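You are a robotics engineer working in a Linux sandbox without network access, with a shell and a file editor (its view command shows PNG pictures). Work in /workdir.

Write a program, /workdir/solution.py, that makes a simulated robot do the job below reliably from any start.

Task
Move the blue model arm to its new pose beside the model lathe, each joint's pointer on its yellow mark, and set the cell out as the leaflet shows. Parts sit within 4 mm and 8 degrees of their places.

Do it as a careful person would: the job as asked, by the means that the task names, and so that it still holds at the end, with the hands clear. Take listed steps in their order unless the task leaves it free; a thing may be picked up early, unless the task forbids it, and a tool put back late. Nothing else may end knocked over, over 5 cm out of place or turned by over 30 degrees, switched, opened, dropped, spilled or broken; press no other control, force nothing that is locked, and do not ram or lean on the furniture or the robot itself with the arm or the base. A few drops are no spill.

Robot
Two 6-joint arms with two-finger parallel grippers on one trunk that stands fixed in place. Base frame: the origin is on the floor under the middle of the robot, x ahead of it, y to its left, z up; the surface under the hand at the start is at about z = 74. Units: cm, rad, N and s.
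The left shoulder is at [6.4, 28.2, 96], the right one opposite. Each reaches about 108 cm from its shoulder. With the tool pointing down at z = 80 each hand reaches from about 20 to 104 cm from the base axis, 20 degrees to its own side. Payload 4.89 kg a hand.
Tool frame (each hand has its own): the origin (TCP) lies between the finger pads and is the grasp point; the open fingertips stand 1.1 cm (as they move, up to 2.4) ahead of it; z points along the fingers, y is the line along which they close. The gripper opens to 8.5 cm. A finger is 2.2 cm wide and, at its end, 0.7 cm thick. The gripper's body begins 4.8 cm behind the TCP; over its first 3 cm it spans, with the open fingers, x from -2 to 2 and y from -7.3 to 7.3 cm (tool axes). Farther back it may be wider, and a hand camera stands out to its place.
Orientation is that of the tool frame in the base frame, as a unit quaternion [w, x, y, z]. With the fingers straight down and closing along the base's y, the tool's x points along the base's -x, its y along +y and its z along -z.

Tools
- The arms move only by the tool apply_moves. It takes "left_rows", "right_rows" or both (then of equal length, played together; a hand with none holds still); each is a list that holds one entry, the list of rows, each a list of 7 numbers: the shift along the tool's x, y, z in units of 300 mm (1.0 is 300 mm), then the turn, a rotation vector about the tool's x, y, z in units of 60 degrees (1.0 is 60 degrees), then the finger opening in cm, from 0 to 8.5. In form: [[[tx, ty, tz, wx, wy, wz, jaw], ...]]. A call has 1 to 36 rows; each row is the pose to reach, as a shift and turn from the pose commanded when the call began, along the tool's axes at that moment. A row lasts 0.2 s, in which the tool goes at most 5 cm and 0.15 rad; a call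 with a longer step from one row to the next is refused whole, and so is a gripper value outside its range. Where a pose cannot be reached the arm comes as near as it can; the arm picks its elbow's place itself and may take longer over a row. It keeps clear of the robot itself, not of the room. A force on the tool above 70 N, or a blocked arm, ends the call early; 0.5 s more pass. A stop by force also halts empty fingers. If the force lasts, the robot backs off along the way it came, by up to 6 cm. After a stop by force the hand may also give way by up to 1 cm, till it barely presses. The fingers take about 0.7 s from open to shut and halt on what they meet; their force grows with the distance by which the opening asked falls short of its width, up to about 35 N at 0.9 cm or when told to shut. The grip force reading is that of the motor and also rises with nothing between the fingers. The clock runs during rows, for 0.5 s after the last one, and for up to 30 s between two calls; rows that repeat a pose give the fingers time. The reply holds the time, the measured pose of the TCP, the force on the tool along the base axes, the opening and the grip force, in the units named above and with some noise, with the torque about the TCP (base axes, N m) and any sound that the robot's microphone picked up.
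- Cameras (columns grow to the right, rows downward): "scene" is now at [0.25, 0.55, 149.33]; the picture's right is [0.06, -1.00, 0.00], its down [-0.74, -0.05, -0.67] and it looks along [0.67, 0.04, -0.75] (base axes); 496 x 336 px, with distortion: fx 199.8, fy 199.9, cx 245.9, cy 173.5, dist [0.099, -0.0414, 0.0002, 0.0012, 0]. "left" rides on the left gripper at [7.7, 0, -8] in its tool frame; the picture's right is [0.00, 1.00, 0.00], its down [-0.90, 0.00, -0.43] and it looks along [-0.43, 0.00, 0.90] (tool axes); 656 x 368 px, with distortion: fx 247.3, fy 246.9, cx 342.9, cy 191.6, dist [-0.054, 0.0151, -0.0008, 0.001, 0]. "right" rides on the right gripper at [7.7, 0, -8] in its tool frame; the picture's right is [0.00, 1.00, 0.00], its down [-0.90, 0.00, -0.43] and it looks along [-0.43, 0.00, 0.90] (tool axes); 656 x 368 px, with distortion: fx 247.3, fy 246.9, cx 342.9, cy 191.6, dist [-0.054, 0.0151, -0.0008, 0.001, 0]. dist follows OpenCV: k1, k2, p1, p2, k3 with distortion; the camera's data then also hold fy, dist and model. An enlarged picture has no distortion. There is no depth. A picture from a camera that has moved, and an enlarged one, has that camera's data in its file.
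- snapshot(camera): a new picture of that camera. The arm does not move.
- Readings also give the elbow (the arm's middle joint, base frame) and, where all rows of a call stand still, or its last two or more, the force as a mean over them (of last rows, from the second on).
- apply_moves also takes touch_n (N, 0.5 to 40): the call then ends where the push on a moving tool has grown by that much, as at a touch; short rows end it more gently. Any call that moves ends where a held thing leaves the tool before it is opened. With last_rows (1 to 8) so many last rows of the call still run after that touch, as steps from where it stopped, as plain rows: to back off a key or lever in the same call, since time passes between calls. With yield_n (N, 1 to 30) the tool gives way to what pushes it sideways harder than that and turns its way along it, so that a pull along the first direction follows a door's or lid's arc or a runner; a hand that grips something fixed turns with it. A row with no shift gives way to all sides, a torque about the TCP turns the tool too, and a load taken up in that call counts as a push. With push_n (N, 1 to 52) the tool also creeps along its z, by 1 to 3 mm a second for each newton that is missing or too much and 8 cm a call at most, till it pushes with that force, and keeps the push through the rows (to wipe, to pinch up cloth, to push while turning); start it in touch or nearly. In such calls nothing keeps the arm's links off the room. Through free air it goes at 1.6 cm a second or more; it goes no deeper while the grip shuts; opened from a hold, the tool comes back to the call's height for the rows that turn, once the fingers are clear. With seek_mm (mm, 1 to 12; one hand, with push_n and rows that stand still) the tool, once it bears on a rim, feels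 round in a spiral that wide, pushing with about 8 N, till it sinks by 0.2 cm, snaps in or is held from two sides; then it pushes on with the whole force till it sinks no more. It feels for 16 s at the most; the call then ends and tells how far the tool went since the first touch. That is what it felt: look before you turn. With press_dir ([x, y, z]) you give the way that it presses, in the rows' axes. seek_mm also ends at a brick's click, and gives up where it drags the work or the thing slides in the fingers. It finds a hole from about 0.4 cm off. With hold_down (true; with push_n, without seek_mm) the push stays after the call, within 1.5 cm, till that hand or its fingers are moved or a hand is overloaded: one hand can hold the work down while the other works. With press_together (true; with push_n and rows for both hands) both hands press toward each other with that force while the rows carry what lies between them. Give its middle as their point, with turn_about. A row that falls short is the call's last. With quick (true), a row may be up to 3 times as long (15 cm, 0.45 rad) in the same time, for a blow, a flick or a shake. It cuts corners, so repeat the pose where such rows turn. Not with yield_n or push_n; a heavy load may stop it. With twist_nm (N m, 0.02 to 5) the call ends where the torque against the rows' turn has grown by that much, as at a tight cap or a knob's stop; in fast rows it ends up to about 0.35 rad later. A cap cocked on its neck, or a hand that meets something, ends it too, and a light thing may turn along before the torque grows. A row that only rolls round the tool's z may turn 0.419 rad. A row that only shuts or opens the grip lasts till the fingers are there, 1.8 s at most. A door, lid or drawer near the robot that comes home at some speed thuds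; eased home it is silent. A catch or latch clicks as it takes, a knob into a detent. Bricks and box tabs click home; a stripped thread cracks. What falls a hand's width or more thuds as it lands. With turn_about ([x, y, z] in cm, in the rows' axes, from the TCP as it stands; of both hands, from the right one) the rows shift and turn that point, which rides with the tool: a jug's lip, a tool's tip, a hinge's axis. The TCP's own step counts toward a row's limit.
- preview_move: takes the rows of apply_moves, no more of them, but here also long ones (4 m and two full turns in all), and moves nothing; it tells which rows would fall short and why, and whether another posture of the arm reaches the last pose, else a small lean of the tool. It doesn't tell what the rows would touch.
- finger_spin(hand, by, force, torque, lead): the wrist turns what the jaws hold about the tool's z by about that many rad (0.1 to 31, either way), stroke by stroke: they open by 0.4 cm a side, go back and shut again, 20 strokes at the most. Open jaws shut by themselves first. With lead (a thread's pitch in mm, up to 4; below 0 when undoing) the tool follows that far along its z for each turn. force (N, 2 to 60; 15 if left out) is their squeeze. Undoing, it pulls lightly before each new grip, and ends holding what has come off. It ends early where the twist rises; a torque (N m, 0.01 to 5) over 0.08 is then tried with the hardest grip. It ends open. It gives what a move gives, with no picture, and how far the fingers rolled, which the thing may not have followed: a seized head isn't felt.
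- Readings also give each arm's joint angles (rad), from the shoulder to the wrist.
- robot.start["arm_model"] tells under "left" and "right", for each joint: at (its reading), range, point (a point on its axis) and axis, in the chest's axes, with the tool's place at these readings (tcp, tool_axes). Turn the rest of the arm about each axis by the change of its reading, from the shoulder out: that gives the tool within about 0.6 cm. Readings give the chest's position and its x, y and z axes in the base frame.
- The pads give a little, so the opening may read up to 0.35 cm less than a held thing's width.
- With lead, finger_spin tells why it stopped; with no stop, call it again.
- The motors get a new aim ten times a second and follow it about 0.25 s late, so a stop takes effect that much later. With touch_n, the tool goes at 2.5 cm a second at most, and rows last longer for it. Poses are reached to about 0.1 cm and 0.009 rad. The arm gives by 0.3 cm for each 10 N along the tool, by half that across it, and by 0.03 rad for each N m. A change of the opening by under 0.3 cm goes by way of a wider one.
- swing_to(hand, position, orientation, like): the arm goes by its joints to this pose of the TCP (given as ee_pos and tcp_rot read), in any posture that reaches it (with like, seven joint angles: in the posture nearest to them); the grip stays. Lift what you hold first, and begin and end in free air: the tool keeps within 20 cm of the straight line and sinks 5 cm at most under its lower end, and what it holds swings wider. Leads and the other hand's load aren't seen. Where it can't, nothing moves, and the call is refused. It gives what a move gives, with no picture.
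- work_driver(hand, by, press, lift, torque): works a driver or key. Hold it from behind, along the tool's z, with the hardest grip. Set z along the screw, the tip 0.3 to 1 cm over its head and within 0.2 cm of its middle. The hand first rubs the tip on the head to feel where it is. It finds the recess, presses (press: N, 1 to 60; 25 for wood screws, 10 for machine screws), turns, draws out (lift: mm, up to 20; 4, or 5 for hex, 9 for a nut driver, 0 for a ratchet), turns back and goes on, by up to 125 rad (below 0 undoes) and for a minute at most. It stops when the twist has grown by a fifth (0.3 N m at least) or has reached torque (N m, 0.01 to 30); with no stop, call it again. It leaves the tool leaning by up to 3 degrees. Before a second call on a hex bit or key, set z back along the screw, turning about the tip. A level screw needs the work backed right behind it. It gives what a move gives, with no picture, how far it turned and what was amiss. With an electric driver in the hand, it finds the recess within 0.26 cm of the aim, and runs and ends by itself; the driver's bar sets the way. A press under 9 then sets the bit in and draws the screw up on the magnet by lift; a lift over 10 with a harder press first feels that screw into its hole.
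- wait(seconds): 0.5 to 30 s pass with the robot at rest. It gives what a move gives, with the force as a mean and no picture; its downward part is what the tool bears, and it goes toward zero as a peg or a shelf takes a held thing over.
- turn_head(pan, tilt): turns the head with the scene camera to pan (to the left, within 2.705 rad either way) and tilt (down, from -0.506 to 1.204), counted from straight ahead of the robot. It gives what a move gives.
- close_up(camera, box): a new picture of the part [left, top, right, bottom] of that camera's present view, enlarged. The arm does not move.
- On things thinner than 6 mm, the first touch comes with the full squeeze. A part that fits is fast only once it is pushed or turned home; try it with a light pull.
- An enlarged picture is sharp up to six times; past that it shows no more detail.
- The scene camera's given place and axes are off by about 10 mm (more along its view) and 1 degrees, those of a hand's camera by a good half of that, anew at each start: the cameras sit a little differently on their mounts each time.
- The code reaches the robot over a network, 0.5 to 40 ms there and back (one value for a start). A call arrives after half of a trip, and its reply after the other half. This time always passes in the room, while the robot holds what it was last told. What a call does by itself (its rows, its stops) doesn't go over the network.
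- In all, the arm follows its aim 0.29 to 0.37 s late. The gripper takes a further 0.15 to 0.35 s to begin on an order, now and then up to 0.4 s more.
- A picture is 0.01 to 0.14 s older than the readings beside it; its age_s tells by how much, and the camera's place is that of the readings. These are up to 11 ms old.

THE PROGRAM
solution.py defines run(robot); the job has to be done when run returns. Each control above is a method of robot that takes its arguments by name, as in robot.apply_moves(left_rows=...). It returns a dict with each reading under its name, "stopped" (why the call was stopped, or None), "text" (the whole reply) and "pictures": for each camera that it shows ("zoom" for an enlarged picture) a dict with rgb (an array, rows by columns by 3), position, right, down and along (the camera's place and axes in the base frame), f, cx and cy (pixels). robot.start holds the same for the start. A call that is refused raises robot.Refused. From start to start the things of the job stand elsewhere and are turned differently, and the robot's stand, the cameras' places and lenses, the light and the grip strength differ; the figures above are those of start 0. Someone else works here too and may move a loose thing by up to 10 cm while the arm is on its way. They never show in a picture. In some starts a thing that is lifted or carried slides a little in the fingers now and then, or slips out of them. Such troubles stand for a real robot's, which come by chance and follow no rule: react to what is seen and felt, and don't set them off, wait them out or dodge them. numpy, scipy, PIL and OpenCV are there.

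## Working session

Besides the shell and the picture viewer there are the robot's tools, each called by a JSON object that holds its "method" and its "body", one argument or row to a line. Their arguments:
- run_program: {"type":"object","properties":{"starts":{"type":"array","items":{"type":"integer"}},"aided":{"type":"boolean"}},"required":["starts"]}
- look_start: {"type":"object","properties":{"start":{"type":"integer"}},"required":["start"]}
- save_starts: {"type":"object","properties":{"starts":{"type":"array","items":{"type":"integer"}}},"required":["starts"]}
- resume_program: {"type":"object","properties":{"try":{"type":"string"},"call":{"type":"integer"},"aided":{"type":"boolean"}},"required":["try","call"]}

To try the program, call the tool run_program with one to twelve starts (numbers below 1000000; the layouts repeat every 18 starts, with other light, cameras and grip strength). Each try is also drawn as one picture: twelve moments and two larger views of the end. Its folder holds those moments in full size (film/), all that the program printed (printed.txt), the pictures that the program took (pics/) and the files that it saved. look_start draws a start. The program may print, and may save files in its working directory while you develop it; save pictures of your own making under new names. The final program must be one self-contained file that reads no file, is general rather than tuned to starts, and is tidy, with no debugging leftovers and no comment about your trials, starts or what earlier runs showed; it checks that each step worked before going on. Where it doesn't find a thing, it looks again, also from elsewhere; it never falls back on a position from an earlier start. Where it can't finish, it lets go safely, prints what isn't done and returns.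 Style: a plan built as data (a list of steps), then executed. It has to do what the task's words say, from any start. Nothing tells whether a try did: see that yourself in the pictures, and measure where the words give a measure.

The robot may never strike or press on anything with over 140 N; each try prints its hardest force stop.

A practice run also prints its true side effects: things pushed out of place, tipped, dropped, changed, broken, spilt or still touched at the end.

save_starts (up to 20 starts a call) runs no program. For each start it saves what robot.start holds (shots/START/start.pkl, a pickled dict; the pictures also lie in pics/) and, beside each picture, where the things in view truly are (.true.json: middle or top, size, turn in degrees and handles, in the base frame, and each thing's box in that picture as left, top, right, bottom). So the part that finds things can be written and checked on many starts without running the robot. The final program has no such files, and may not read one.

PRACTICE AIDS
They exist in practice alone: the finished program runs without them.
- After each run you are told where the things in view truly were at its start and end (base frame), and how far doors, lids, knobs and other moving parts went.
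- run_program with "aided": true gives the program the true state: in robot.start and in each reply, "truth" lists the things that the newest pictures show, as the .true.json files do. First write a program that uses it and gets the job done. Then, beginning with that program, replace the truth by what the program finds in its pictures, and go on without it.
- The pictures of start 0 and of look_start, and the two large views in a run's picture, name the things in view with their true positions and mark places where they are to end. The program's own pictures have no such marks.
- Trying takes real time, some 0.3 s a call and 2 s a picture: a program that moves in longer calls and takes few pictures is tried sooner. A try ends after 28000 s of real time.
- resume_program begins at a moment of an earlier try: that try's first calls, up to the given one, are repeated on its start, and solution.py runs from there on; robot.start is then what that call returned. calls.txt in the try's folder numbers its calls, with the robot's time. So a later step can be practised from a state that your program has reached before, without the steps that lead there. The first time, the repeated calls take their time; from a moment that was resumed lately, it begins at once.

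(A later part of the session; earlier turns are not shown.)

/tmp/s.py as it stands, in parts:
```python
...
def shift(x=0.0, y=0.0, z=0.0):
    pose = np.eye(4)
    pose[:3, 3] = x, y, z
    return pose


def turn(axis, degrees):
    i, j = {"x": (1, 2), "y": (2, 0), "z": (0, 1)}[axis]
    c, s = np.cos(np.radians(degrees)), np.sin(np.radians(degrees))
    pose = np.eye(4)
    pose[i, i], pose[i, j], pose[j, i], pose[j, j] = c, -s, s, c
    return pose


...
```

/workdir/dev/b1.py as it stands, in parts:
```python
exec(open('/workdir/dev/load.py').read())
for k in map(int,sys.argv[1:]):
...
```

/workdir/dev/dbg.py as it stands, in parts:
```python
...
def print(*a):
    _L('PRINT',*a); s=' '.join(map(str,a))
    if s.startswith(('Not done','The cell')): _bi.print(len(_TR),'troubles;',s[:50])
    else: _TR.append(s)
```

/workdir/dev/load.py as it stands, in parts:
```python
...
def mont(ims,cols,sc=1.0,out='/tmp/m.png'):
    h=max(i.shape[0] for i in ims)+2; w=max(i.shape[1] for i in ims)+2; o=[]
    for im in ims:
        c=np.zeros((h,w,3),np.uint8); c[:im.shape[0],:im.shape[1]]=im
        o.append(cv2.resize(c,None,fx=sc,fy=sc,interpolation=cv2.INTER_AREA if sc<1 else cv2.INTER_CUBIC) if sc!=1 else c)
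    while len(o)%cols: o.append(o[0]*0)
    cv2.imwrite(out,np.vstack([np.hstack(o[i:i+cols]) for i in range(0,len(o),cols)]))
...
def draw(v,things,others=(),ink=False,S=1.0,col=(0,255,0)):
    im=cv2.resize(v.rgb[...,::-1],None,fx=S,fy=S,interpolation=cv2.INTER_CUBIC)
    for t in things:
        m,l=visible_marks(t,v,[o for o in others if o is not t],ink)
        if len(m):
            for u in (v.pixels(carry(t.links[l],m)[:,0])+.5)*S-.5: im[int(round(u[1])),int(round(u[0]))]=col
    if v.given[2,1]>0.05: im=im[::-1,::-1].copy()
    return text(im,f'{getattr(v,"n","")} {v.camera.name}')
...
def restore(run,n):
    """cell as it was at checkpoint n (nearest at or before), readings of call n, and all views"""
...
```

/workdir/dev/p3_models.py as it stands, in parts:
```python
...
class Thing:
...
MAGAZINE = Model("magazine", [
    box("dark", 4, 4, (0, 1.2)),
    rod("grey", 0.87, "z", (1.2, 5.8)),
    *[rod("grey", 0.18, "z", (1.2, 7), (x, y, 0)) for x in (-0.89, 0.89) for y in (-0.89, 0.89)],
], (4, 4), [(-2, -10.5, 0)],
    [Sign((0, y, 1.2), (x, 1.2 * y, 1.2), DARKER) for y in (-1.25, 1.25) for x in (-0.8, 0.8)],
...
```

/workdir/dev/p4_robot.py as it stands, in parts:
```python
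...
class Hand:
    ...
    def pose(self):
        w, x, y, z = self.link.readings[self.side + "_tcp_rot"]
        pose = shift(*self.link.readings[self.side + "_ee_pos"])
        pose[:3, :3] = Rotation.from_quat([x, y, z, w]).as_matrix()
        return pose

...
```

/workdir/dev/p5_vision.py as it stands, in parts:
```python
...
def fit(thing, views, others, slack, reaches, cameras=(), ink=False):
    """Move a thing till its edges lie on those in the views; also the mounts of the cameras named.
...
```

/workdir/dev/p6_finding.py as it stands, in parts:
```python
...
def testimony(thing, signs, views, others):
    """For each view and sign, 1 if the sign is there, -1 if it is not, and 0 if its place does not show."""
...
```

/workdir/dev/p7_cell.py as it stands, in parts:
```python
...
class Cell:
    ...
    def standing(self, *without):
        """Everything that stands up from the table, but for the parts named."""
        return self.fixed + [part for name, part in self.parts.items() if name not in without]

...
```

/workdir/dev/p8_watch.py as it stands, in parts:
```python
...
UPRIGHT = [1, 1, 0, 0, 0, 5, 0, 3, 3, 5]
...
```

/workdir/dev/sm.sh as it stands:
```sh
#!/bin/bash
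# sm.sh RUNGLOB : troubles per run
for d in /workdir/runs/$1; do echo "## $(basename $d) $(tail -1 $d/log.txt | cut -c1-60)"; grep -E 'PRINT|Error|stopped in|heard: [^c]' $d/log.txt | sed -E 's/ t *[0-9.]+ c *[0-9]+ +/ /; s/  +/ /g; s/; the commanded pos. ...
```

{"method": "run_program", "body": {
  "starts": [108,111,112,118,120,121,116,122,119,123,110,113],
  "aided": true
}}

```text
start 108: the program ran to its end; ended at 1211 s after 534 calls; force stops 0; side effects: none; picture: runs/025_start108/film.png
truly, at the start (base frame, cm): model plinth middle [51.5, -25.1, 75.6], turned 116.0 degrees; model station middle [55.7, -38.9, 77.9], turned -74.0 degrees; model drilling machine middle [65.9, -25.5, 82.2], turned 112.0 degrees; model magazine middle [81.8, 33.2, 77.5], turned 146.0 degrees; model fence middle [59.6, 35.9, 79.0], turned -88.0 degrees; model fence middle [66.1, 45.2, 79.0], turned -111.0 degrees; blue model arm middle [58.7, 17.3, 76.3], turned -83.0 degrees; model upper arm middle [58.3, 20.6, 86.9], turned to -30.0 degrees (shut -60.0, open 75.0); model forearm middle [58.6, 18.5, 87.9], turned to 60.0 degrees (shut -75.0, open 60.0); model wrist middle [59.3, 12.8, 84.0], turned to 15.0 degrees (shut -90.0, open 90.0); model turret middle [58.7, 17.3, 80.3], turned to 0.0 degrees (shut -165.0, open 165.0); model leaflet middle [95.9, 5.0, 98.3], turned -90.0 degrees
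truly, at the end (base frame, cm): model plinth middle [55.5, -2.5, 76.8], turned -90.0 degrees; model station middle [61.5, -10.0, 79.1], turned -90.0 degrees; model drilling machine middle [72.8, -11.5, 83.4], turned -90.0 degrees; model magazine middle [53.5, 7.0, 78.7], turned -90.0 degrees; model fence middle [56.0, -15.5, 80.2], turned -90.0 degrees; model fence middle [56.0, 24.3, 80.2], turned -90.0 degrees; blue model arm middle [55.5, -2.5, 78.5], turned -89.0 degrees
truly, parts that move: model upper arm turns from -60 (shut) to 75 (open) degrees: -30 at the start, -30.5 to 30.8 on the way, 30.5 at the end; model forearm turns from -75 (shut) to 60 (open) degrees: 60 at the start, 15.1 to 60 on the way, 15.5 at the end; model wrist turns from -90 (shut) to 90 (open) degrees: 15 at the start, -46.5 to 15.1 on the way, -44.8 at the end; model turret turns from -165 (shut) to 165 (open) degrees: 0 at the start, -0.8 to 133.8 on the way, 133.8 at the end
0 troubles; The cell is set out.

start 111: the program ran to its end; ended at 1042 s after 491 calls; force stops 0; side effects: none; picture: runs/025_start111/film.png
truly, at the start (base frame, cm): model plinth middle [56.3, -18.6, 75.6], turned -24.0 degrees; model station middle [62.0, -29.7, 77.9], turned -102.0 degrees; model drilling machine middle [73.0, -24.3, 82.2], turned 16.0 degrees; model magazine middle [50.9, 44.2, 77.5], turned 36.0 degrees; model fence middle [55.4, 37.4, 79.0], turned -95.0 degrees; model fence middle [73.4, 48.6, 79.0], turned -58.0 degrees; blue model arm middle [78.1, 37.7, 75.1], turned -146.0 degrees; model forearm middle [79.3, 38.4, 86.7], turned to 60.0 degrees (shut -75.0, open 60.0); model wrist middle [74.5, 35.2, 82.9], turned to 15.3 degrees (shut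 -90.0, open 90.0); model upper arm middle [81.0, 39.6, 85.6], turned to -32.0 degrees (shut -60.0, open 75.0); model turret middle [78.1, 37.7, 79.1], turned to -0.0 degrees (shut -165.0, open 165.0); model leaflet middle [95.9, 10.0, 98.3], turned -90.0 degrees
truly, at the end (base frame, cm): model plinth middle [55.5, 2.5, 76.8], turned -90.0 degrees; model station middle [61.5, -5.0, 79.1], turned -90.0 degrees; model drilling machine middle [72.8, -6.5, 83.4], turned -90.0 degrees; model magazine middle [53.5, 12.0, 78.7], turned 90.0 degrees; model fence middle [56.0, -10.5, 80.2], turned -91.0 degrees; model fence middle [56.0, 29.3, 80.2], turned -90.0 degrees; blue model arm middle [55.5, 2.6, 78.5], turned -90.0 degrees
truly, parts that move: model forearm turns from -75 (shut) to 60 (open) degrees: 60 at the start, 14.6 to 60 on the way, 15.4 at the end; model wrist turns from -90 (shut) to 90 (open) degrees: 15.3 at the start, -46.3 to 15.3 on the way, -44.8 at the end; model upper arm turns from -60 (shut) to 75 (open) degrees: -32 at the start, -32.3 to 31.4 on the way, 31.4 at the end; model turret turns from -165 (shut) to 165 (open) degrees: -0 at the start, -0.4 to 135 on the way, 135 at the end
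0 troubles; The cell is set out.

start 112: the program ran to its end; ended at 1062 s after 491 calls; force stops 0; side effects: none; picture: runs/025_start112/film.png
truly, at the start (base frame, cm): model plinth middle [53.0, -28.0, 75.6], turned 136.0 degrees; model station middle [50.2, -40.7, 77.9], turned -1.0 degrees; model drilling machine middle [73.7, -33.0, 82.2], turned -156.0 degrees; model magazine middle [56.5, 41.6, 77.5], turned -6.0 degrees; model fence middle [76.2, 28.9, 79.0], turned -103.0 degrees; model fence middle [57.6, 29.3, 79.0], turned -96.0 degrees; blue model arm middle [55.8, 9.5, 76.3], turned 157.0 degrees; model forearm middle [56.9, 9.1, 87.9], turned to 60.0 degrees (shut -75.0, open 60.0); model upper arm middle [58.9, 8.2, 86.9], turned to -30.0 degrees (shut -60.0, open 75.0); model wrist middle [51.6, 11.3, 84.0], turned to 15.0 degrees (shut -90.0, open 90.0); model turret middle [55.8, 9.5, 80.3], turned to 0.0 degrees (shut -165.0, open 165.0); model leaflet middle [95.9, 0.0, 98.3], turned -90.0 degrees
truly, at the end (base frame, cm): model plinth middle [55.5, -7.5, 76.8], turned -90.0 degrees; model station middle [61.5, -15.0, 79.1], turned -90.0 degrees; model drilling machine middle [72.8, -16.5, 83.4], turned -90.0 degrees; model magazine middle [53.5, 2.0, 78.7], turned -90.0 degrees; model fence middle [56.0, 19.3, 80.2], turned -90.0 degrees; model fence middle [56.0, -20.5, 80.2], turned -90.0 degrees; blue model arm middle [55.5, -7.5, 78.5], turned -90.0 degrees
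truly, parts that move: model forearm turns from -75 (shut) to 60 (open) degrees: 60 at the start, 15 to 60 on the way, 15.5 at the end; model upper arm turns from -60 (shut) to 75 (open) degrees: -30 at the start, -30.1 to 30.7 on the way, 30.5 at the end; model wrist turns from -90 (shut) to 90 (open) degrees: 15 at the start, -46.6 to 15.1 on the way, -44.8 at the end; model turret turns from -165 (shut) to 165 (open) degrees: 0 at the start, -0.1 to 135 on the way, 135 at the end
0 troubles; The cell is set out.

start 118: the program ran to its end; ended at 1051 s after 487 calls; force stops 0; side effects: none; picture: runs/025_start118/film.png
truly, at the start (base frame, cm): model plinth middle [64.5, -28.8, 75.6], turned -29.0 degrees; model station middle [70.6, -18.6, 77.9], turned 104.0 degrees; model drilling machine middle [86.9, -27.8, 82.2], turned -69.0 degrees; model magazine middle [52.1, 43.9, 77.5], turned -156.0 degrees; model fence middle [77.9, 40.9, 79.0], turned -102.0 degrees; model fence middle [66.0, 39.5, 79.0], turned -117.0 degrees; blue model arm middle [66.4, 18.1, 76.3], turned 87.0 degrees; model wrist middle [66.6, 22.6, 84.0], turned to 15.0 degrees (shut -90.0, open 90.0); model forearm middle [66.3, 16.9, 87.9], turned to 60.0 degrees (shut -75.0, open 60.0); model upper arm middle [66.2, 14.8, 86.9], turned to -30.0 degrees (shut -60.0, open 75.0); model turret middle [66.4, 18.1, 80.3], turned to 0.0 degrees (shut -165.0, open 165.0); model leaflet middle [100.9, 10.0, 98.3], turned -90.0 degrees
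truly, at the end (base frame, cm): model plinth middle [60.5, 2.5, 76.8], turned -90.0 degrees; model station middle [66.5, -5.0, 79.1], turned -90.0 degrees; model drilling machine middle [77.8, -6.5, 83.4], turned -90.0 degrees; model magazine middle [58.5, 12.0, 78.7], turned -90.0 degrees; model fence middle [61.0, 29.3, 80.2], turned -90.0 degrees; model fence middle [61.0, -10.5, 80.2], turned -90.0 degrees; blue model arm middle [60.5, 2.5, 78.5], turned -90.0 degrees
truly, parts that move: model wrist turns from -90 (shut) to 90 (open) degrees: 15 at the start, -47 to 15.1 on the way, -44.8 at the end; model forearm turns from -75 (shut) to 60 (open) degrees: 60 at the start, 14.3 to 60 on the way, 16.2 at the end; model upper arm turns from -60 (shut) to 75 (open) degrees: -30 at the start, -30.2 to 31.8 on the way, 30.3 at the end; model turret turns from -165 (shut) to 165 (open) degrees: 0 at the start, -0.1 to 134.8 on the way, 134.8 at the end
1 troubles; The cell is set out.

start 120: the program ran to its end; ended at 1086 s after 501 calls; force stops 0; side effects: none; picture: runs/025_start120/film.png
truly, at the start (base frame, cm): model plinth middle [69.8, -35.0, 75.6], turned -22.0 degrees; model station middle [54.8, -35.0, 77.9], turned -71.0 degrees; model drilling machine middle [81.7, -36.8, 82.2], turned 137.0 degrees; model magazine middle [61.2, 24.6, 77.5], turned 17.0 degrees; model fence middle [82.6, 23.3, 79.0], turned -92.0 degrees; model fence middle [58.8, 34.8, 79.0], turned -107.0 degrees; blue model arm middle [51.2, 5.0, 75.1], turned -67.0 degrees; model forearm middle [50.7, 6.3, 86.7], turned to 60.0 degrees (shut -75.0, open 60.0); model upper arm middle [49.9, 8.2, 85.6], turned to -31.9 degrees (shut -60.0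, open 75.0); model wrist middle [52.9, 0.9, 82.9], turned to 15.3 degrees (shut -90.0, open 90.0); model turret middle [51.2, 5.0, 79.1], turned to 0.0 degrees (shut -165.0, open 165.0)
truly, at the end (base frame, cm): model plinth middle [60.5, -12.5, 76.8], turned -90.0 degrees; model station middle [66.5, -20.0, 79.1], turned -90.0 degrees; model drilling machine middle [77.8, -21.5, 83.4], turned -89.0 degrees; model magazine middle [58.5, -3.0, 78.7], turned -90.0 degrees; model fence middle [61.0, -25.5, 80.2], turned -90.0 degrees; model fence middle [61.0, 14.3, 80.2], turned -90.0 degrees; blue model arm middle [60.5, -12.5, 78.5], turned -89.0 degrees
truly, parts that move: model forearm turns from -75 (shut) to 60 (open) degrees: 60 at the start, 15.1 to 60 on the way, 15.5 at the end; model upper arm turns from -60 (shut) to 75 (open) degrees: -31.9 at the start, -32.1 to 30.7 on the way, 30.4 at the end; model wrist turns from -90 (shut) to 90 (open) degrees: 15.3 at the start, -45.4 to 15.3 on the way, -44.8 at the end; model turret turns from -165 (shut) to 165 (open) degrees: 0 at the start, -1.2 to 134.6 on the way, 134.6 at the end
0 troubles; The cell is set out.

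start 121: the program ran to its end; ended at 1173 s after 525 calls; force stops 0; side effects: none; picture: runs/025_start121/film.png
truly, at the start (base frame, cm): model plinth middle [41.1, -26.8, 75.6], turned -176.0 degrees; model station middle [60.4, -23.5, 77.9], turned 145.0 degrees; model drilling machine middle [73.1, -32.8, 82.2], turned 76.0 degrees; model magazine middle [43.4, 35.3, 77.5], turned 59.0 degrees; model fence middle [72.2, 31.4, 79.0], turned -119.0 degrees; model fence middle [57.9, 43.3, 79.0], turned -122.0 degrees; blue model arm middle [50.2, 11.3, 76.3], turned 49.0 degrees; model forearm middle [49.5, 10.4, 87.9], turned to 60.0 degrees (shut -75.0, open 60.0); model upper arm middle [48.1, 8.8, 86.9], turned to -30.0 degrees (shut -60.0, open 75.0); model wrist middle [53.2, 14.8, 84.0], turned to 15.0 degrees (shut -90.0, open 90.0); model turret middle [50.2, 11.3, 80.3], turned to 0.0 degrees (shut -165.0, open 165.0); model leaflet middle [90.9, 5.0, 98.3], turned -90.0 degrees
truly, at the end (base frame, cm): model plinth middle [50.5, -2.5, 76.8], turned -90.0 degrees; model station middle [56.5, -10.0, 79.1], turned -90.0 degrees; model drilling machine middle [67.8, -11.5, 83.4], turned -90.0 degrees; model magazine middle [48.5, 7.0, 78.7], turned 90.0 degrees; model fence middle [51.0, -15.5, 80.2], turned 90.0 degrees; model fence middle [51.0, 24.3, 80.2], turned -90.0 degrees; blue model arm middle [50.4, -2.5, 78.5], turned -90.0 degrees
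truly, parts that move: model forearm turns from -75 (shut) to 60 (open) degrees: 60 at the start, 14.5 to 60 on the way, 15.4 at the end; model upper arm turns from -60 (shut) to 75 (open) degrees: -30 at the start, -30.3 to 30.8 on the way, 30.4 at the end; model wrist turns from -90 (shut) to 90 (open) degrees: 15 at the start, -47.5 to 15.1 on the way, -44.8 at the end; model turret turns from -165 (shut) to 165 (open) degrees: 0 at the start, -0.6 to 134.9 on the way, 134.9 at the end
0 troubles; The cell is set out.

start 116: the program ran to its end; ended at 1853 s after 859 calls; force stops 0; side effects: none; picture: runs/025_start116/film.png
truly, at the start (base frame, cm): model plinth middle [52.5, -31.1, 75.6], turned -178.0 degrees; model station middle [61.6, -24.7, 77.9], turned -49.0 degrees; model drilling machine middle [73.3, -25.2, 82.2], turned 8.0 degrees; model magazine middle [81.7, 31.5, 77.5], turned 150.0 degrees; model fence middle [57.6, 32.2, 79.0], turned -112.0 degrees; model fence middle [68.0, 45.6, 79.0], turned -96.0 degrees; blue model arm middle [65.9, 5.0, 76.3], turned -165.0 degrees; model forearm middle [67.0, 5.3, 87.9], turned to 60.0 degrees (shut -75.0, open 60.0); model upper arm middle [69.0, 5.9, 86.9], turned to -30.0 degrees (shut -60.0, open 75.0); model wrist middle [61.4, 3.8, 84.0], turned to 15.0 degrees (shut -90.0, open 90.0); model turret middle [65.9, 5.0, 80.3], turned to 0.0 degrees (shut -165.0, open 165.0); model leaflet middle [95.9, 5.0, 98.3], turned -90.0 degrees
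truly, at the end (base frame, cm): model plinth middle [55.5, -2.5, 76.8], turned -89.0 degrees; model station middle [61.5, -10.0, 79.1], turned -90.0 degrees; model drilling machine middle [72.8, -11.5, 83.4], turned -90.0 degrees; model magazine middle [53.5, 7.0, 78.7], turned 90.0 degrees; model fence middle [56.0, -15.5, 80.2], turned -90.0 degrees; model fence middle [56.0, 24.4, 80.2], turned -90.0 degrees; blue model arm middle [55.5, -2.5, 78.5], turned -89.0 degrees
truly, parts that move: model forearm turns from -75 (shut) to 60 (open) degrees: 60 at the start, 14.9 to 60 on the way, 15.4 at the end; model upper arm turns from -60 (shut) to 75 (open) degrees: -30 at the start, -30.2 to 31 on the way, 30.5 at the end; model wrist turns from -90 (shut) to 90 (open) degrees: 15 at the start, -47.7 to 15.1 on the way, -44.8 at the end; model turret turns from -165 (shut) to 165 (open) degrees: 0 at the start, -0.4 to 134 on the way, 134 at the end
1 troubles; The cell is set out.

start 122: the program ran to its end; ended at 1204 s after 527 calls; force stops 0; side effects: none; picture: runs/025_start122/film.png
truly, at the start (base frame, cm): model plinth middle [64.5, -40.0, 75.6], turned -51.0 degrees; model station middle [70.0, -29.5, 77.9], turned -178.0 degrees; model drilling machine middle [81.5, -35.7, 82.2], turned -78.0 degrees; model magazine middle [75.9, 44.9, 77.5], turned -104.0 degrees; model fence middle [93.1, 29.3, 79.0], turned -125.0 degrees; model fence middle [78.7, 30.7, 79.0], turned -79.0 degrees; blue model arm middle [80.8, 13.0, 76.3], turned 85.0 degrees; model forearm middle [80.7, 11.8, 87.9], turned to 60.0 degrees (shut -75.0, open 60.0); model upper arm middle [80.6, 9.7, 86.9], turned to -30.0 degrees (shut -60.0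, open 75.0); model wrist middle [81.2, 17.5, 84.0], turned to 15.0 degrees (shut -90.0, open 90.0); model turret middle [80.8, 13.0, 80.3], turned to 0.0 degrees (shut -165.0, open 165.0)
truly, at the end (base frame, cm): model plinth middle [70.5, -7.4, 76.8], turned -90.0 degrees; model station middle [76.5, -15.0, 79.1], turned -90.0 degrees; model drilling machine middle [87.8, -16.5, 83.4], turned -91.0 degrees; model magazine middle [68.5, 2.0, 78.7], turned -90.0 degrees; model fence middle [71.0, 19.3, 80.2], turned -90.0 degrees; model fence middle [71.0, -20.5, 80.2], turned -90.0 degrees; blue model arm middle [70.5, -7.4, 78.5], turned -90.0 degrees
truly, parts that move: model forearm turns from -75 (shut) to 60 (open) degrees: 60 at the start, 14.1 to 60 on the way, 15.2 at the end; model upper arm turns from -60 (shut) to 75 (open) degrees: -30 at the start, -30.4 to 30.7 on the way, 30.7 at the end; model wrist turns from -90 (shut) to 90 (open) degrees: 15 at the start, -47.9 to 15.1 on the way, -44.8 at the end; model turret turns from -165 (shut) to 165 (open) degrees: 0 at the start, -0.4 to 134.9 on the way, 134.9 at the end
0 troubles; The cell is set out.

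start 119: the program ran to its end; ended at 1112 s after 513 calls; force stops 0; side effects: none; picture: runs/025_start119/film.png
truly, at the start (base frame, cm): model plinth middle [53.6, -32.1, 75.6], turned 73.0 degrees; model station middle [56.4, -22.1, 77.9], turned -84.0 degrees; model drilling machine middle [81.5, -22.5, 82.2], turned -116.0 degrees; model magazine middle [69.5, 52.0, 77.5], turned 43.0 degrees; model fence middle [61.8, 38.3, 79.0], turned -86.0 degrees; model fence middle [56.2, 47.6, 79.0], turned -97.0 degrees; blue model arm middle [61.0, 5.9, 76.3], turned -88.0 degrees; model upper arm middle [60.9, 9.2, 86.9], turned to -30.0 degrees (shut -60.0, open 75.0); model forearm middle [61.0, 7.1, 87.9], turned to 60.0 degrees (shut -75.0, open 60.0); model wrist middle [61.2, 1.4, 84.0], turned to 15.0 degrees (shut -90.0, open 90.0); model turret middle [61.0, 5.9, 80.3], turned to 0.0 degrees (shut -165.0, open 165.0); model leaflet middle [90.7, 10.2, 98.3], turned -90.0 degrees
truly, at the end (base frame, cm): model plinth middle [50.5, 2.5, 76.8], turned -90.0 degrees; model station middle [56.5, -5.0, 79.1], turned -90.0 degrees; model drilling machine middle [67.8, -6.5, 83.4], turned -89.0 degrees; model magazine middle [48.5, 12.0, 78.7], turned 90.0 degrees; model fence middle [51.0, -10.5, 80.2], turned -90.0 degrees; model fence middle [51.0, 29.3, 80.2], turned -90.0 degrees; blue model arm middle [50.5, 2.6, 78.5], turned -90.0 degrees
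truly, parts that move: model upper arm turns from -60 (shut) to 75 (open) degrees: -30 at the start, -30.2 to 30.7 on the way, 30.1 at the end; model forearm turns from -75 (shut) to 60 (open) degrees: 60 at the start, 14.8 to 60 on the way, 15.4 at the end; model wrist turns from -90 (shut) to 90 (open) degrees: 15 at the start, -46.8 to 15.1 on the way, -44.8 at the end; model turret turns from -165 (shut) to 165 (open) degrees: 0 at the start, -0.2 to 134.9 on the way, 134.9 at the end
1 troubles; The cell is set out.

start 123: the program ran to its end; ended at 1259 s after 553 calls; force stops 0; side effects: none; picture: runs/025_start123/film.png
truly, at the start (base frame, cm): model plinth middle [47.5, -30.6, 75.6], turned -161.0 degrees; model station middle [65.3, -32.1, 77.9], turned 1.0 degrees; model drilling machine middle [80.2, -25.4, 82.2], turned 1.0 degrees; model magazine middle [55.9, 36.2, 77.5], turned 17.0 degrees; model fence middle [77.8, 30.5, 79.0], turned -91.0 degrees; model fence middle [66.6, 42.1, 79.0], turned -108.0 degrees; blue model arm middle [65.5, 15.2, 76.3], turned -78.0 degrees; model forearm middle [65.2, 16.3, 87.9], turned to 60.0 degrees (shut -75.0, open 60.0); model upper arm middle [64.8, 18.4, 86.9], turned to -30.0 degrees (shut -60.0, open 75.0); model wrist middle [66.4, 10.7, 84.0], turned to 15.0 degrees (shut -90.0, open 90.0); model turret middle [65.5, 15.2, 80.3], turned to 0.0 degrees (shut -165.0, open 165.0)
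truly, at the end (base frame, cm): model plinth middle [55.5, -2.5, 76.8], turned -90.0 degrees; model station middle [61.5, -10.0, 79.1], turned -90.0 degrees; model drilling machine middle [72.8, -11.5, 83.4], turned -90.0 degrees; model magazine middle [53.5, 7.0, 78.7], turned 90.0 degrees; model fence middle [56.0, -15.5, 80.2], turned -90.0 degrees; model fence middle [60.1, 25.7, 75.9], turned -98.0 degrees; blue model arm middle [55.5, -2.5, 78.5], turned -90.0 degrees
truly, parts that move: model forearm turns from -75 (shut) to 60 (open) degrees: 60 at the start, 14.9 to 60 on the way, 15.4 at the end; model upper arm turns from -60 (shut) to 75 (open) degrees: -30 at the start, -30.3 to 31.2 on the way, 30.6 at the end; model wrist turns from -90 (shut) to 90 (open) degrees: 15 at the start, -47 to 15.1 on the way, -44.8 at the end; model turret turns from -165 (shut) to 165 (open) degrees: 0 at the start, -0.2 to 134.8 on the way, 134.8 at the end
4 troubles; Not done: find the parts; set the left fence on it

start 110: the program ran to its end; ended at 1243 s after 562 calls; force stops 0; side effects: none; picture: runs/025_start110/film.png
truly, at the start (base frame, cm): model plinth middle [73.5, -37.4, 75.6], turned 132.0 degrees; model station middle [61.2, -47.4, 77.9], turned 22.0 degrees; model drilling machine middle [89.1, -46.3, 82.2], turned 41.0 degrees; model magazine middle [90.0, 21.2, 77.5], turned -66.0 degrees; model fence middle [80.7, 17.5, 79.0], turned -109.0 degrees; model fence middle [70.4, 31.0, 79.0], turned -106.0 degrees; blue model arm middle [71.0, -5.8, 76.3], turned 117.0 degrees; model wrist middle [68.9, -1.7, 84.0], turned to 15.0 degrees (shut -90.0, open 90.0); model forearm middle [71.5, -6.8, 87.9], turned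 to 60.0 degrees (shut -75.0, open 60.0); model upper arm middle [72.5, -8.7, 86.9], turned to -30.0 degrees (shut -60.0, open 75.0); model turret middle [71.0, -5.8, 80.3], turned to 0.0 degrees (shut -165.0, open 165.0)
truly, at the end (base frame, cm): model plinth middle [65.5, -17.5, 76.8], turned -90.0 degrees; model station middle [71.5, -25.0, 79.1], turned -90.0 degrees; model drilling machine middle [82.8, -26.4, 83.4], turned -90.0 degrees; model magazine middle [63.5, -8.0, 78.7], turned -90.0 degrees; model fence middle [66.0, -30.5, 80.2], turned -90.0 degrees; model fence middle [66.0, 9.3, 80.2], turned -90.0 degrees; blue model arm middle [65.5, -17.5, 78.5], turned -90.0 degrees
truly, parts that move: model wrist turns from -90 (shut) to 90 (open) degrees: 15 at the start, -46.4 to 15.2 on the way, -44.8 at the end; model forearm turns from -75 (shut) to 60 (open) degrees: 60 at the start, 15 to 60 on the way, 15.5 at the end; model upper arm turns from -60 (shut) to 75 (open) degrees: -30 at the start, -30 to 30.9 on the way, 30.6 at the end; model turret turns from -165 (shut) to 165 (open) degrees: 0 at the start, -0.9 to 134.7 on the way, 134.7 at the end
0 troubles; The cell is set out.

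start 113: the program ran to its end; ended at 1067 s after 506 calls; force stops 0; side effects: none; picture: runs/025_start113/film.png
truly, at the start (base frame, cm): model plinth middle [67.7, -41.0, 75.6], turned -41.0 degrees; model station middle [79.1, -53.3, 77.9], turned 4.0 degrees; model drilling machine middle [80.4, -42.6, 82.2], turned 25.0 degrees; model magazine middle [66.6, 23.5, 77.5], turned 168.0 degrees; model fence middle [80.0, 19.5, 79.0], turned -87.0 degrees; model fence middle [83.1, 26.5, 79.0], turned -78.0 degrees; blue model arm middle [74.4, 5.4, 76.3], turned 52.0 degrees; model forearm middle [73.7, 4.5, 87.9], turned to 60.0 degrees (shut -75.0, open 60.0); model upper arm middle [72.4, 2.8, 86.9], turned to -30.0 degrees (shut -60.0, open 75.0); model wrist middle [77.2, 9.0, 84.0], turned to 15.0 degrees (shut -90.0, open 90.0); model turret middle [74.4, 5.4, 80.3], turned to 0.0 degrees (shut -165.0, open 165.0)
truly, at the end (base frame, cm): model plinth middle [65.5, -17.5, 76.8], turned -90.0 degrees; model station middle [71.5, -25.0, 79.1], turned -90.0 degrees; model drilling machine middle [82.8, -26.5, 83.4], turned -90.0 degrees; model magazine middle [63.5, -8.0, 78.7], turned 90.0 degrees; model fence middle [66.0, -30.5, 80.2], turned -90.0 degrees; model fence middle [66.0, 9.3, 80.2], turned -90.0 degrees; blue model arm middle [65.5, -17.4, 78.5], turned -90.0 degrees
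truly, parts that move: model forearm turns from -75 (shut) to 60 (open) degrees: 60 at the start, 14.6 to 60 on the way, 15.5 at the end; model upper arm turns from -60 (shut) to 75 (open) degrees: -30 at the start, -30.3 to 30.7 on the way, 30.4 at the end; model wrist turns from -90 (shut) to 90 (open) degrees: 15 at the start, -46.9 to 15.1 on the way, -44.8 at the end; model turret turns from -165 (shut) to 165 (open) degrees: 0 at the start, -0.1 to 134.8 on the way, 134.8 at the end
0 troubles; The cell is set out.
```

```bash
cd /workdir; N=12 dev/sm.sh '025_*' | grep -v "The cell is set"; F() { grep -v ' bo ' runs/$1/log.txt | awk -v a=$2 -v b=$3 '$1>=a && $1<=b' | sed -E 's/ t *[0-9.]+ c *[0-9]+ +/ /; s/  +/ /g; s/; the commanded pos.*//' | cut -c1-190; }; F 025_start123 400 460 | grep -v "follow_load same\|credit" | tail -32; F 025_start116 0 999 | grep -E "STEP|next_carry|SLID|set_down off|< examine" | cut -c1-130 | head -90
```

```text
## 025_start108 real 1803 cpu 246
## 025_start110 real 1821 cpu 253
## 025_start111 real 1645 cpu 211
## 025_start112 real 1610 cpu 201
## 025_start113 real 1698 cpu 240
## 025_start116 real 2320 cpu 351
 97 set the arm on the plinth: the scene camera does not show the magazine where it stood
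## 025_start118 real 1590 cpu 214
 305 set the magazine on its pegs: the pictures do not show the magazine where it was
## 025_start119 real 1628 cpu 201
 227 set the station on its pegs: the pictures do not show the station where it was
## 025_start120 real 1619 cpu 218
## 025_start121 real 1729 cpu 229
## 025_start122 real 1927 cpu 336
## 025_start123 real 1739 cpu 230
 434 send left 8 {} False miss [0.07 0.02 0.04] 0.2 F [ 1.6 -1. -0.3] gap 0.03 row 8 (left hand): the held thing left the tool
 434 TROUBLE in carry_over row 8 (left hand): the held thing left the tool
 434 set the left fence on its pegs: row 8 (left hand): the held thing left the tool
 475 find the parts: no picture shows the second fence
 514 find the parts: no picture shows the second fence
 553 find the parts: no picture shows the second fence
 553 Not done: find the parts; set the left fence on its pegs; look the cell over
 403 > release left
 405 send left 12 {'touch_n': 12} True miss [-0.02 -0.04 -0.02] 0.0 F [-0.1 -0.1 0.1] gap 3.00 
 405 > examine left first fence
 413 < examine fence [20.52 -8.01 0. ] yaw -179.8 lean 0.0 ERR [-0.03 -0.04 0. 0.25] true tilt 0 seated (20.5, -8, 0) doubtful False
 413 === STEP set the left fence on its pegs
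 413 > set_out fence (-19.37, -8, 0)
 415 > review
 416 < next_carry [second fence left g9 to [-19.37 -8. 0. ] 180 cost -1.0]
 416 > perform [second fence left g9 to [-19.37 -8. 0. ] 180 cost -1.0]
 416 > grip left second fence
 420 < track fence [-37.12 2.69 -1.2 ] yaw 161.9 lean 0.0 ERR [ 0.05 0.01 0. -0.04] true tilt 0
 422 send left 12 {'touch_n': 12} True miss [0.01 0.02 0.07] 0.3 F [0.3 0.6 1.1] gap 3.00 
 423 < track fence [-37.1 2.69 -1.2 ] yaw 161.9 lean 0.0 ERR [ 0.06 -0.02 0. -0.04] true tilt 0
 424 send left 6 {} True miss [0.01 0.02 0.06] 0.2 F [-0.2 -0.4 0.5] gap 0.55 
 424 < grip gap 0.55
 424 > review second fence
 426 < track fence [-37.15 2.71 -1.2 ] yaw 162.0 lean 0.0 ERR [0.08 0.03 0. 0.05] true tilt 0
 427 send left 7 {} True miss [ 0.02 0.02 -0. ] 0.2 F [ 0.2 -0.7 -0.6] gap 0.55 
 429 < track fence [-37.16 2.7 0.79] yaw 162.0 lean 0.2 ERR [-0.03 0.04 0.09 0.05] true tilt 0
 429 > carry_over left False
 430 send left 8 {} True miss [0.01 0. 0.03] 0.4 F [-0.6 0. -0.3] gap 0.55 
 431 < track fence [-32.63 0.05 1.39] yaw 166.6 lean 0.3 ERR [ 0.02 -0.08 0.09 0.61] true tilt 0
 432 send left 8 {} True miss [0.1 0.01 0.02] 0.3 F [ 0.1 0.5 -0.3] gap 0.55 
 433 < track fence [-28.27 -2.6 1.96] yaw 171.0 lean 0.4 ERR [ 0.07 0.05 0.06 -0.04] true tilt 0
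 434 send left 8 {} False miss [0.07 0.02 0.04] 0.2 F [ 1.6 -1. -0.3] gap 0.03 stopped in row 8 (left hand): the held thing left the tool
 434 TROUBLE in carry_over stopped in row 8 (left hand): the held thing left the tool
 434 PRINT set the left fence on its pegs: stopped in row 8 (left hand): the held thing left the tool
 434 > let_go
 434 > release left
 436 send left 12 {'touch_n': 12} True miss [0. 0.03 0.04] 0.0 F [ 0.1 -0.4 -0.2] gap 3.01 
 436 === STEP find the parts
 436 > find_missing
 0 === STEP find the board
 35 === STEP set the plinth on its pegs
 36 < next_carry [plinth left g0 to [ 7.5 -8.5 0. ] -0 cost 0.7]
 71 < set_down off goal [ 0.07 -0.01 -0.04 0.06 -0.18 -0.08]
 79 < examine plinth [ 7.43 -8.46 0. ] yaw -0.0 lean 0.0 ERR [ 0.07 -0. 0. 0.02] true tilt 0 seated (7.5, -8.5, 0) doubtful False
 79 === STEP set the arm on the plinth
 86 < examine arm [-0.07 1.89 0. ] yaw -74.8 lean 0.0 [ 0. -29.72 59.61 15.25] ERR [0.02 0.09 0. 0.19] true tilt 0 trueJ [ 0. -30.
 87 < next_carry [arm left g23 to [-10.5 -8. 0. ] -90 cost 0.9]
 99 === STEP find the parts
 106 === STEP set the arm on the plinth
 108 < next_carry [arm right g23 to [-10.5 -8. 0. ] -90 cost 0.7]
 133 < set_down off goal [ 0.05 -0.12 -0.05 0.14 -0.12 -0.04]
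 140 < examine arm [-10.7 -7.99 0. ] yaw -90.0 lean 0.0 [ 0. -29.95 59.61 14.25] ERR [0.03 0.03 0. 0.01] true tilt 0 trueJ [ 0.2 -
 140 === STEP set the arm on the plinth
 142 < next_carry [arm right g0 to [ 7.5 -8.5 2.2] -0 cost -0.5]
 173 < set_down off goal [ 0.08 -0.03 0. 0.07 -0.2 0.07]
 181 < examine arm [ 7.53 -8.52 2.2 ] yaw 0.0 lean 0.0 [ 0.61 -29.99 59.81 15.45] ERR [ 0.01 -0.01 0. 0.03] true tilt 0 trueJ [ -0
 181 === STEP read the yellow marks
 191 === STEP turn the shoulder and the elbow to their marks
 223 < examine arm [ 7.52 -8.48 2.2 ] yaw -0.0 lean 0.0 [ 0.86 30.25 15.34 16.02] ERR [ 0.04 0. 0. -0.97] true tilt 0 trueJ [-0.1 
 223 === STEP turn the wrist to its mark
 242 < examine arm [ 7.49 -8.52 2.2 ] yaw -0.0 lean 0.0 [ 1.05 30.82 15.71 -46.2 ] ERR [ 0.01 0.03 0. -0.97] true tilt 0 trueJ [ -
 242 === STEP swing the arm to the lathe
 265 < examine arm [ 7.49 -8.49 2.2 ] yaw 0.0 lean 0.0 [134.9 30.32 15.4 -45.12] ERR [ 0.04 0.03 0. -0.97] true tilt 0 trueJ [133.
 265 === STEP let go of the arm
 275 < examine arm [ 7.47 -8.5 2.2 ] yaw -0.0 lean 0.0 [135.06 30.36 15.36 -44.62] ERR [ 0.02 0.05 0. -0.97] true tilt 0 trueJ [13
 275 === STEP set the station on its pegs
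 277 < next_carry [station left g0 to [15. -2.5 0. ] -0 cost -1.0]
 304 < set_down off goal [ 0.05 0.04 0.01 -0.01 -0.08 0.13]
 311 < examine station [14.98 -2.49 0. ] yaw 0.6 lean 0.0 ERR [0.04 0.05 0. 0.62] true tilt 0 seated (15, -2.5, 0) doubtful False
 311 === STEP set the drill on its pegs
 318 < examine drill [30.17 9.28 -1.2 ] yaw 98.2 lean 0.0 ERR [0.02 0.06 0. 0.19] true tilt 0 seated None doubtful False
 319 < next_carry [drill right g0 to [16.5 8.8 0. ] -0 cost -0.6]
 348 < set_down off goal [-0. 0.05 -0.04 0.02 0.08 0.07]
 355 < examine drill [16.49 8.82 0. ] yaw -0.2 lean 0.0 ERR [ 0.05 0.04 0. -0.15] true tilt 0 seated (16.5, 8.8, 0) doubtful False
 355 === STEP set the magazine on its pegs
 357 < next_carry [magazine left g7 to [ -2. -10.5 0. ] 180 cost 1.7]
 394 < set_down off goal [-0.05 -0.02 0.04 0.18 0.49 -0.18]
 403 < examine magazine [ -2.04 -10.49 0. ] yaw -89.8 lean 0.0 ERR [ 0.04 0.06 0. -89.74] true tilt 0 seated None doubtful False
 403 === STEP set the magazine on its pegs
 412 < examine magazine [ -2.05 -10.48 0. ] yaw -89.8 lean 0.0 ERR [ 0.04 0.07 0. -89.76] true tilt 0 seated None doubtful False
 414 < next_carry [magazine right g7 to [ -2. -10.5 0. ] 180 cost -0.4]
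 440 < set_down off goal [ 0.12 -0. 0.8 -0.16 -0.28 -0.33]
 451 < set_down off goal [ 0.02 -0.03 0.78 -0.04 0.59 0.11]
 461 < set_down off goal [-0.02 0.01 0.02 0.38 -0.33 0.41]
 469 < examine magazine [ -6. -10.59 0. ] yaw -89.4 lean 0.0 ERR [-0.07 0.03 0. 0.58] true tilt 0 seated None doubtful False
 469 === STEP set the magazine on its pegs
 472 < next_carry [magazine left g4 to [ -2. -10.5 0. ] -0 cost -1.0]
 497 < set_down off goal [-0.04 0.09 0.01 0.15 -0.04 -0.17]
 504 < examine magazine [ -2.06 -10.51 0. ] yaw 90.4 lean 0.0 ERR [ 0.02 -0.02 0. -89.57] true tilt 0 seated None doubtful False
 504 === STEP set the magazine on its pegs
 513 < examine magazine [ -2.06 -10.49 0. ] yaw 90.4 lean 0.0 ERR [ 0.04 -0.02 0. -89.6 ] true tilt 0 seated None doubtful False
 515 < next_carry [magazine left g1 to [ -2. -10.5 0. ] -0 cost -0.4]
 543 < set_down off goal [-0.01 -0.03 0.8 0.18 -0.28 -0.29]
 554 < set_down off goal [-0.17 0.14 0.83 0.04 0.4 -0.57]
 564 < set_down off goal [ 0.11 -0.02 0.06 0.15 -0.63 0.78]
 572 < examine magazine [ -6.15 -10.4 0. ] yaw 91.2 lean 0.0 ERR [0.02 0.07 0. 0.24] true tilt 0 seated None doubtful False
 572 === STEP set the magazine on its pegs
 575 < next_carry [magazine left g10 to [ -2. -10.5 0. ] 180 cost -1.0]
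 602 < set_down off goal [-0.01 -0.05 0.02 -0.4 0.1 -0.11]
 609 < examine magazine [ -2.02 -10.54 0. ] yaw -89.8 lean 0.0 ERR [ -0.01 0.04 0. -89.75] true tilt 0 seated None doubtful False
 609 === STEP set the magazine on its pegs
 618 < examine magazine [ -2. -10.53 0. ] yaw -89.8 lean 0.0 ERR [ -0.01 0.03 0. -89.73] true tilt 0 seated None doubtful False
 620 < next_carry [magazine left g7 to [ -2. -10.5 0. ] 180 cost 0.0]
 646 < set_down off goal [-0.01 -0.06 0.83 -0.12 0.29 -1.05]
 657 < set_down off goal [ 0.11 -0.22 0.83 -0.07 -0.22 0.2 ]
 667 < set_down off goal [-0.05 0.09 0.06 0.31 0.07 0.52]
 675 < examine magazine [ -6.12 -10.24 0. ] yaw -89.0 lean 0.0 ERR [-0.02 0.04 0. 0.02] true tilt 0 seated None doubtful False
 675 === STEP set the magazine on its pegs
 678 < next_carry [magazine right g4 to [ -2. -10.5 0. ] -0 cost -1.0]
 705 < set_down off goal [-0.03 -0. -0.01 0.2 -0. -0.14]
 712 < examine magazine [ -2.02 -10.57 0. ] yaw 0.3 lean 0.0 ERR [-0.04 0.04 0. 0.29] true tilt 0 seated (-2, -10.5, 0) doubtful F
 712 === STEP set the right fence on its pegs
 715 < next_carry [first fence left g9 to [20.5 -8. 0. ] 180 cost 3.8]
 770 < set_down off goal [-0.08 0.04 0.07 0.13 0.24 0.1 ]
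 779 < examine fence [20.49 -7.99 0. ] yaw -180.0 lean 0.0 ERR [0.04 0.03 0. 0.03] true tilt 0 seated (20.5, -8, 0) doubtful False
 779 === STEP set the left fence on its pegs
 782 < next_carry [second fence left g9 to [-19.37 -8. 0. ] 180 cost -0.6]
 808 < set_down off goal [ 0.03 -0.06 -0.04 0.1 -0.12 -0.01]
 817 < examine fence [-19.36 -8.01 0. ] yaw -180.0 lean 0.0 ERR [ 0.01 -0.01 0. 0.07] true tilt 0 seated (-19.37, -8, 0) doubtful 
 817 === STEP look the cell over
 826 < examine fence [20.49 -8.02 0. ] yaw 179.9 lean 0.0 ERR [ 0.01 0.03 0. -0.03] true tilt 0 seated (20.5, -8, 0) doubtful Fals
 831 < examine drill [16.48 8.81 0. ] yaw -0.3 lean 0.0 ERR [ 0.04 0.06 0. -0.26] true tilt 0 seated (16.5, 8.8, 0) doubtful False
 836 < examine station [15. -2.53 0. ] yaw 0.0 lean 0.0 ERR [-0. 0.03 0. 0.07] true tilt 0 seated (15, -2.5, 0) doubtful False
 842 < examine arm [ 7.51 -8.5 2.2 ] yaw 0.0 lean 0.0 [135.15 30.38 15.32 -44.16] ERR [ 0.03 0.01 0. -0.97] true tilt 0 trueJ [134
 849 < examine magazine [ -2.01 -10.56 0. ] yaw 0.3 lean 0.0 ERR [-0.04 0.03 0. 0.28] true tilt 0 seated (-2, -10.5, 0) doubtful F
 857 < examine fence [-19.35 -8.03 0. ] yaw -179.9 lean 0.0 ERR [-0.02 -0.03 0. 0.1 ] true tilt 0 seated (-19.37, -8, 0) doubtful 
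```

View /workdir/runs/025_start123/film.png

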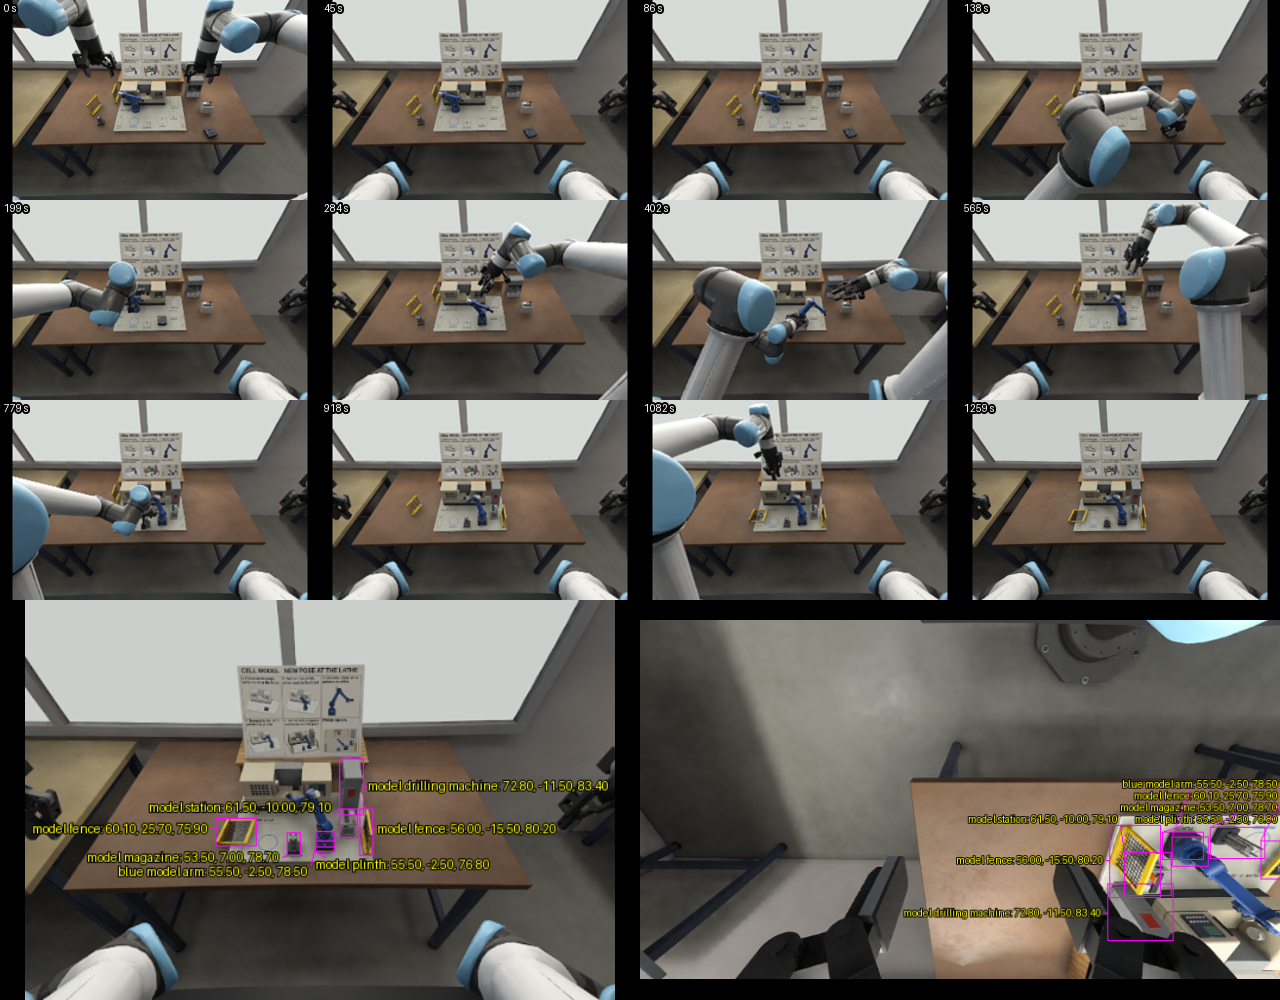

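```bash
cd /workdir; cat > /tmp/v8.py <<'E'
exec(open('/workdir/dev/load.py').read())
c,views=restore('025_start116',403)
ims=[]
for n in (403,412,504,609,712):
    V=[views[k] for k in sorted(views) if k<=n][-2:]
    t=Thing(MAGAZINE,c.board@shift(-2.02,-10.52,0)); t=fit(t,V,c.standing('magazine'),UPRIGHT,[.3,.2,.12])[0]
    print(n,[testimony(replace(t,pose=t.pose@turn('z',a)),MAGAZINE.signs,V,c.standing('magazine')) for a in (0,90)])
    if n in (403,712):
        for v in V: ims.append(draw(v,[]))
mont(ims,2,1)
E
python3 /tmp/v8.py
```

```text
403 [array([[ 0.226, -1.   , -0.   , -0.   ],
       [-1.   , -1.   ,  0.   , -0.   ]]), array([[-1.   ,  0.546, -0.   , -0.   ],
       [-0.8  ,  0.362,  0.   , -0.   ]])]
412 [array([[-0.389, -1.   , -0.   , -0.   ],
       [-1.   , -1.   ,  0.   , -0.   ]]), array([[-0.982,  0.594, -0.   , -0.   ],
       [-0.849,  0.386, -0.   , -0.   ]])]
504 [array([[-0.591, -1.   , -0.   , -0.   ],
       [-0.134, -0.34 ,  0.   , -0.   ]]), array([[-1.   ,  0.664, -0.   , -0.   ],
       [-0.825,  0.283, -0.   , -0.   ]])]
609 [array([[-0.356, -1.   , -0.   , -0.   ],
       [-0.948, -1.   ,  0.   , -0.   ]]), array([[-0.842,  0.693,  0.   , -0.   ],
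       [-0.967,  0.292, -0.   , -0.   ]])]
712 [array([[-1., -1., -0., -0.],
       [ 1.,  1., -0., -0.]]), array([[-0.818,  0.845, -0.   , -0.   ],
       [-0.767,  0.405, -0.   , -0.   ]])]
```

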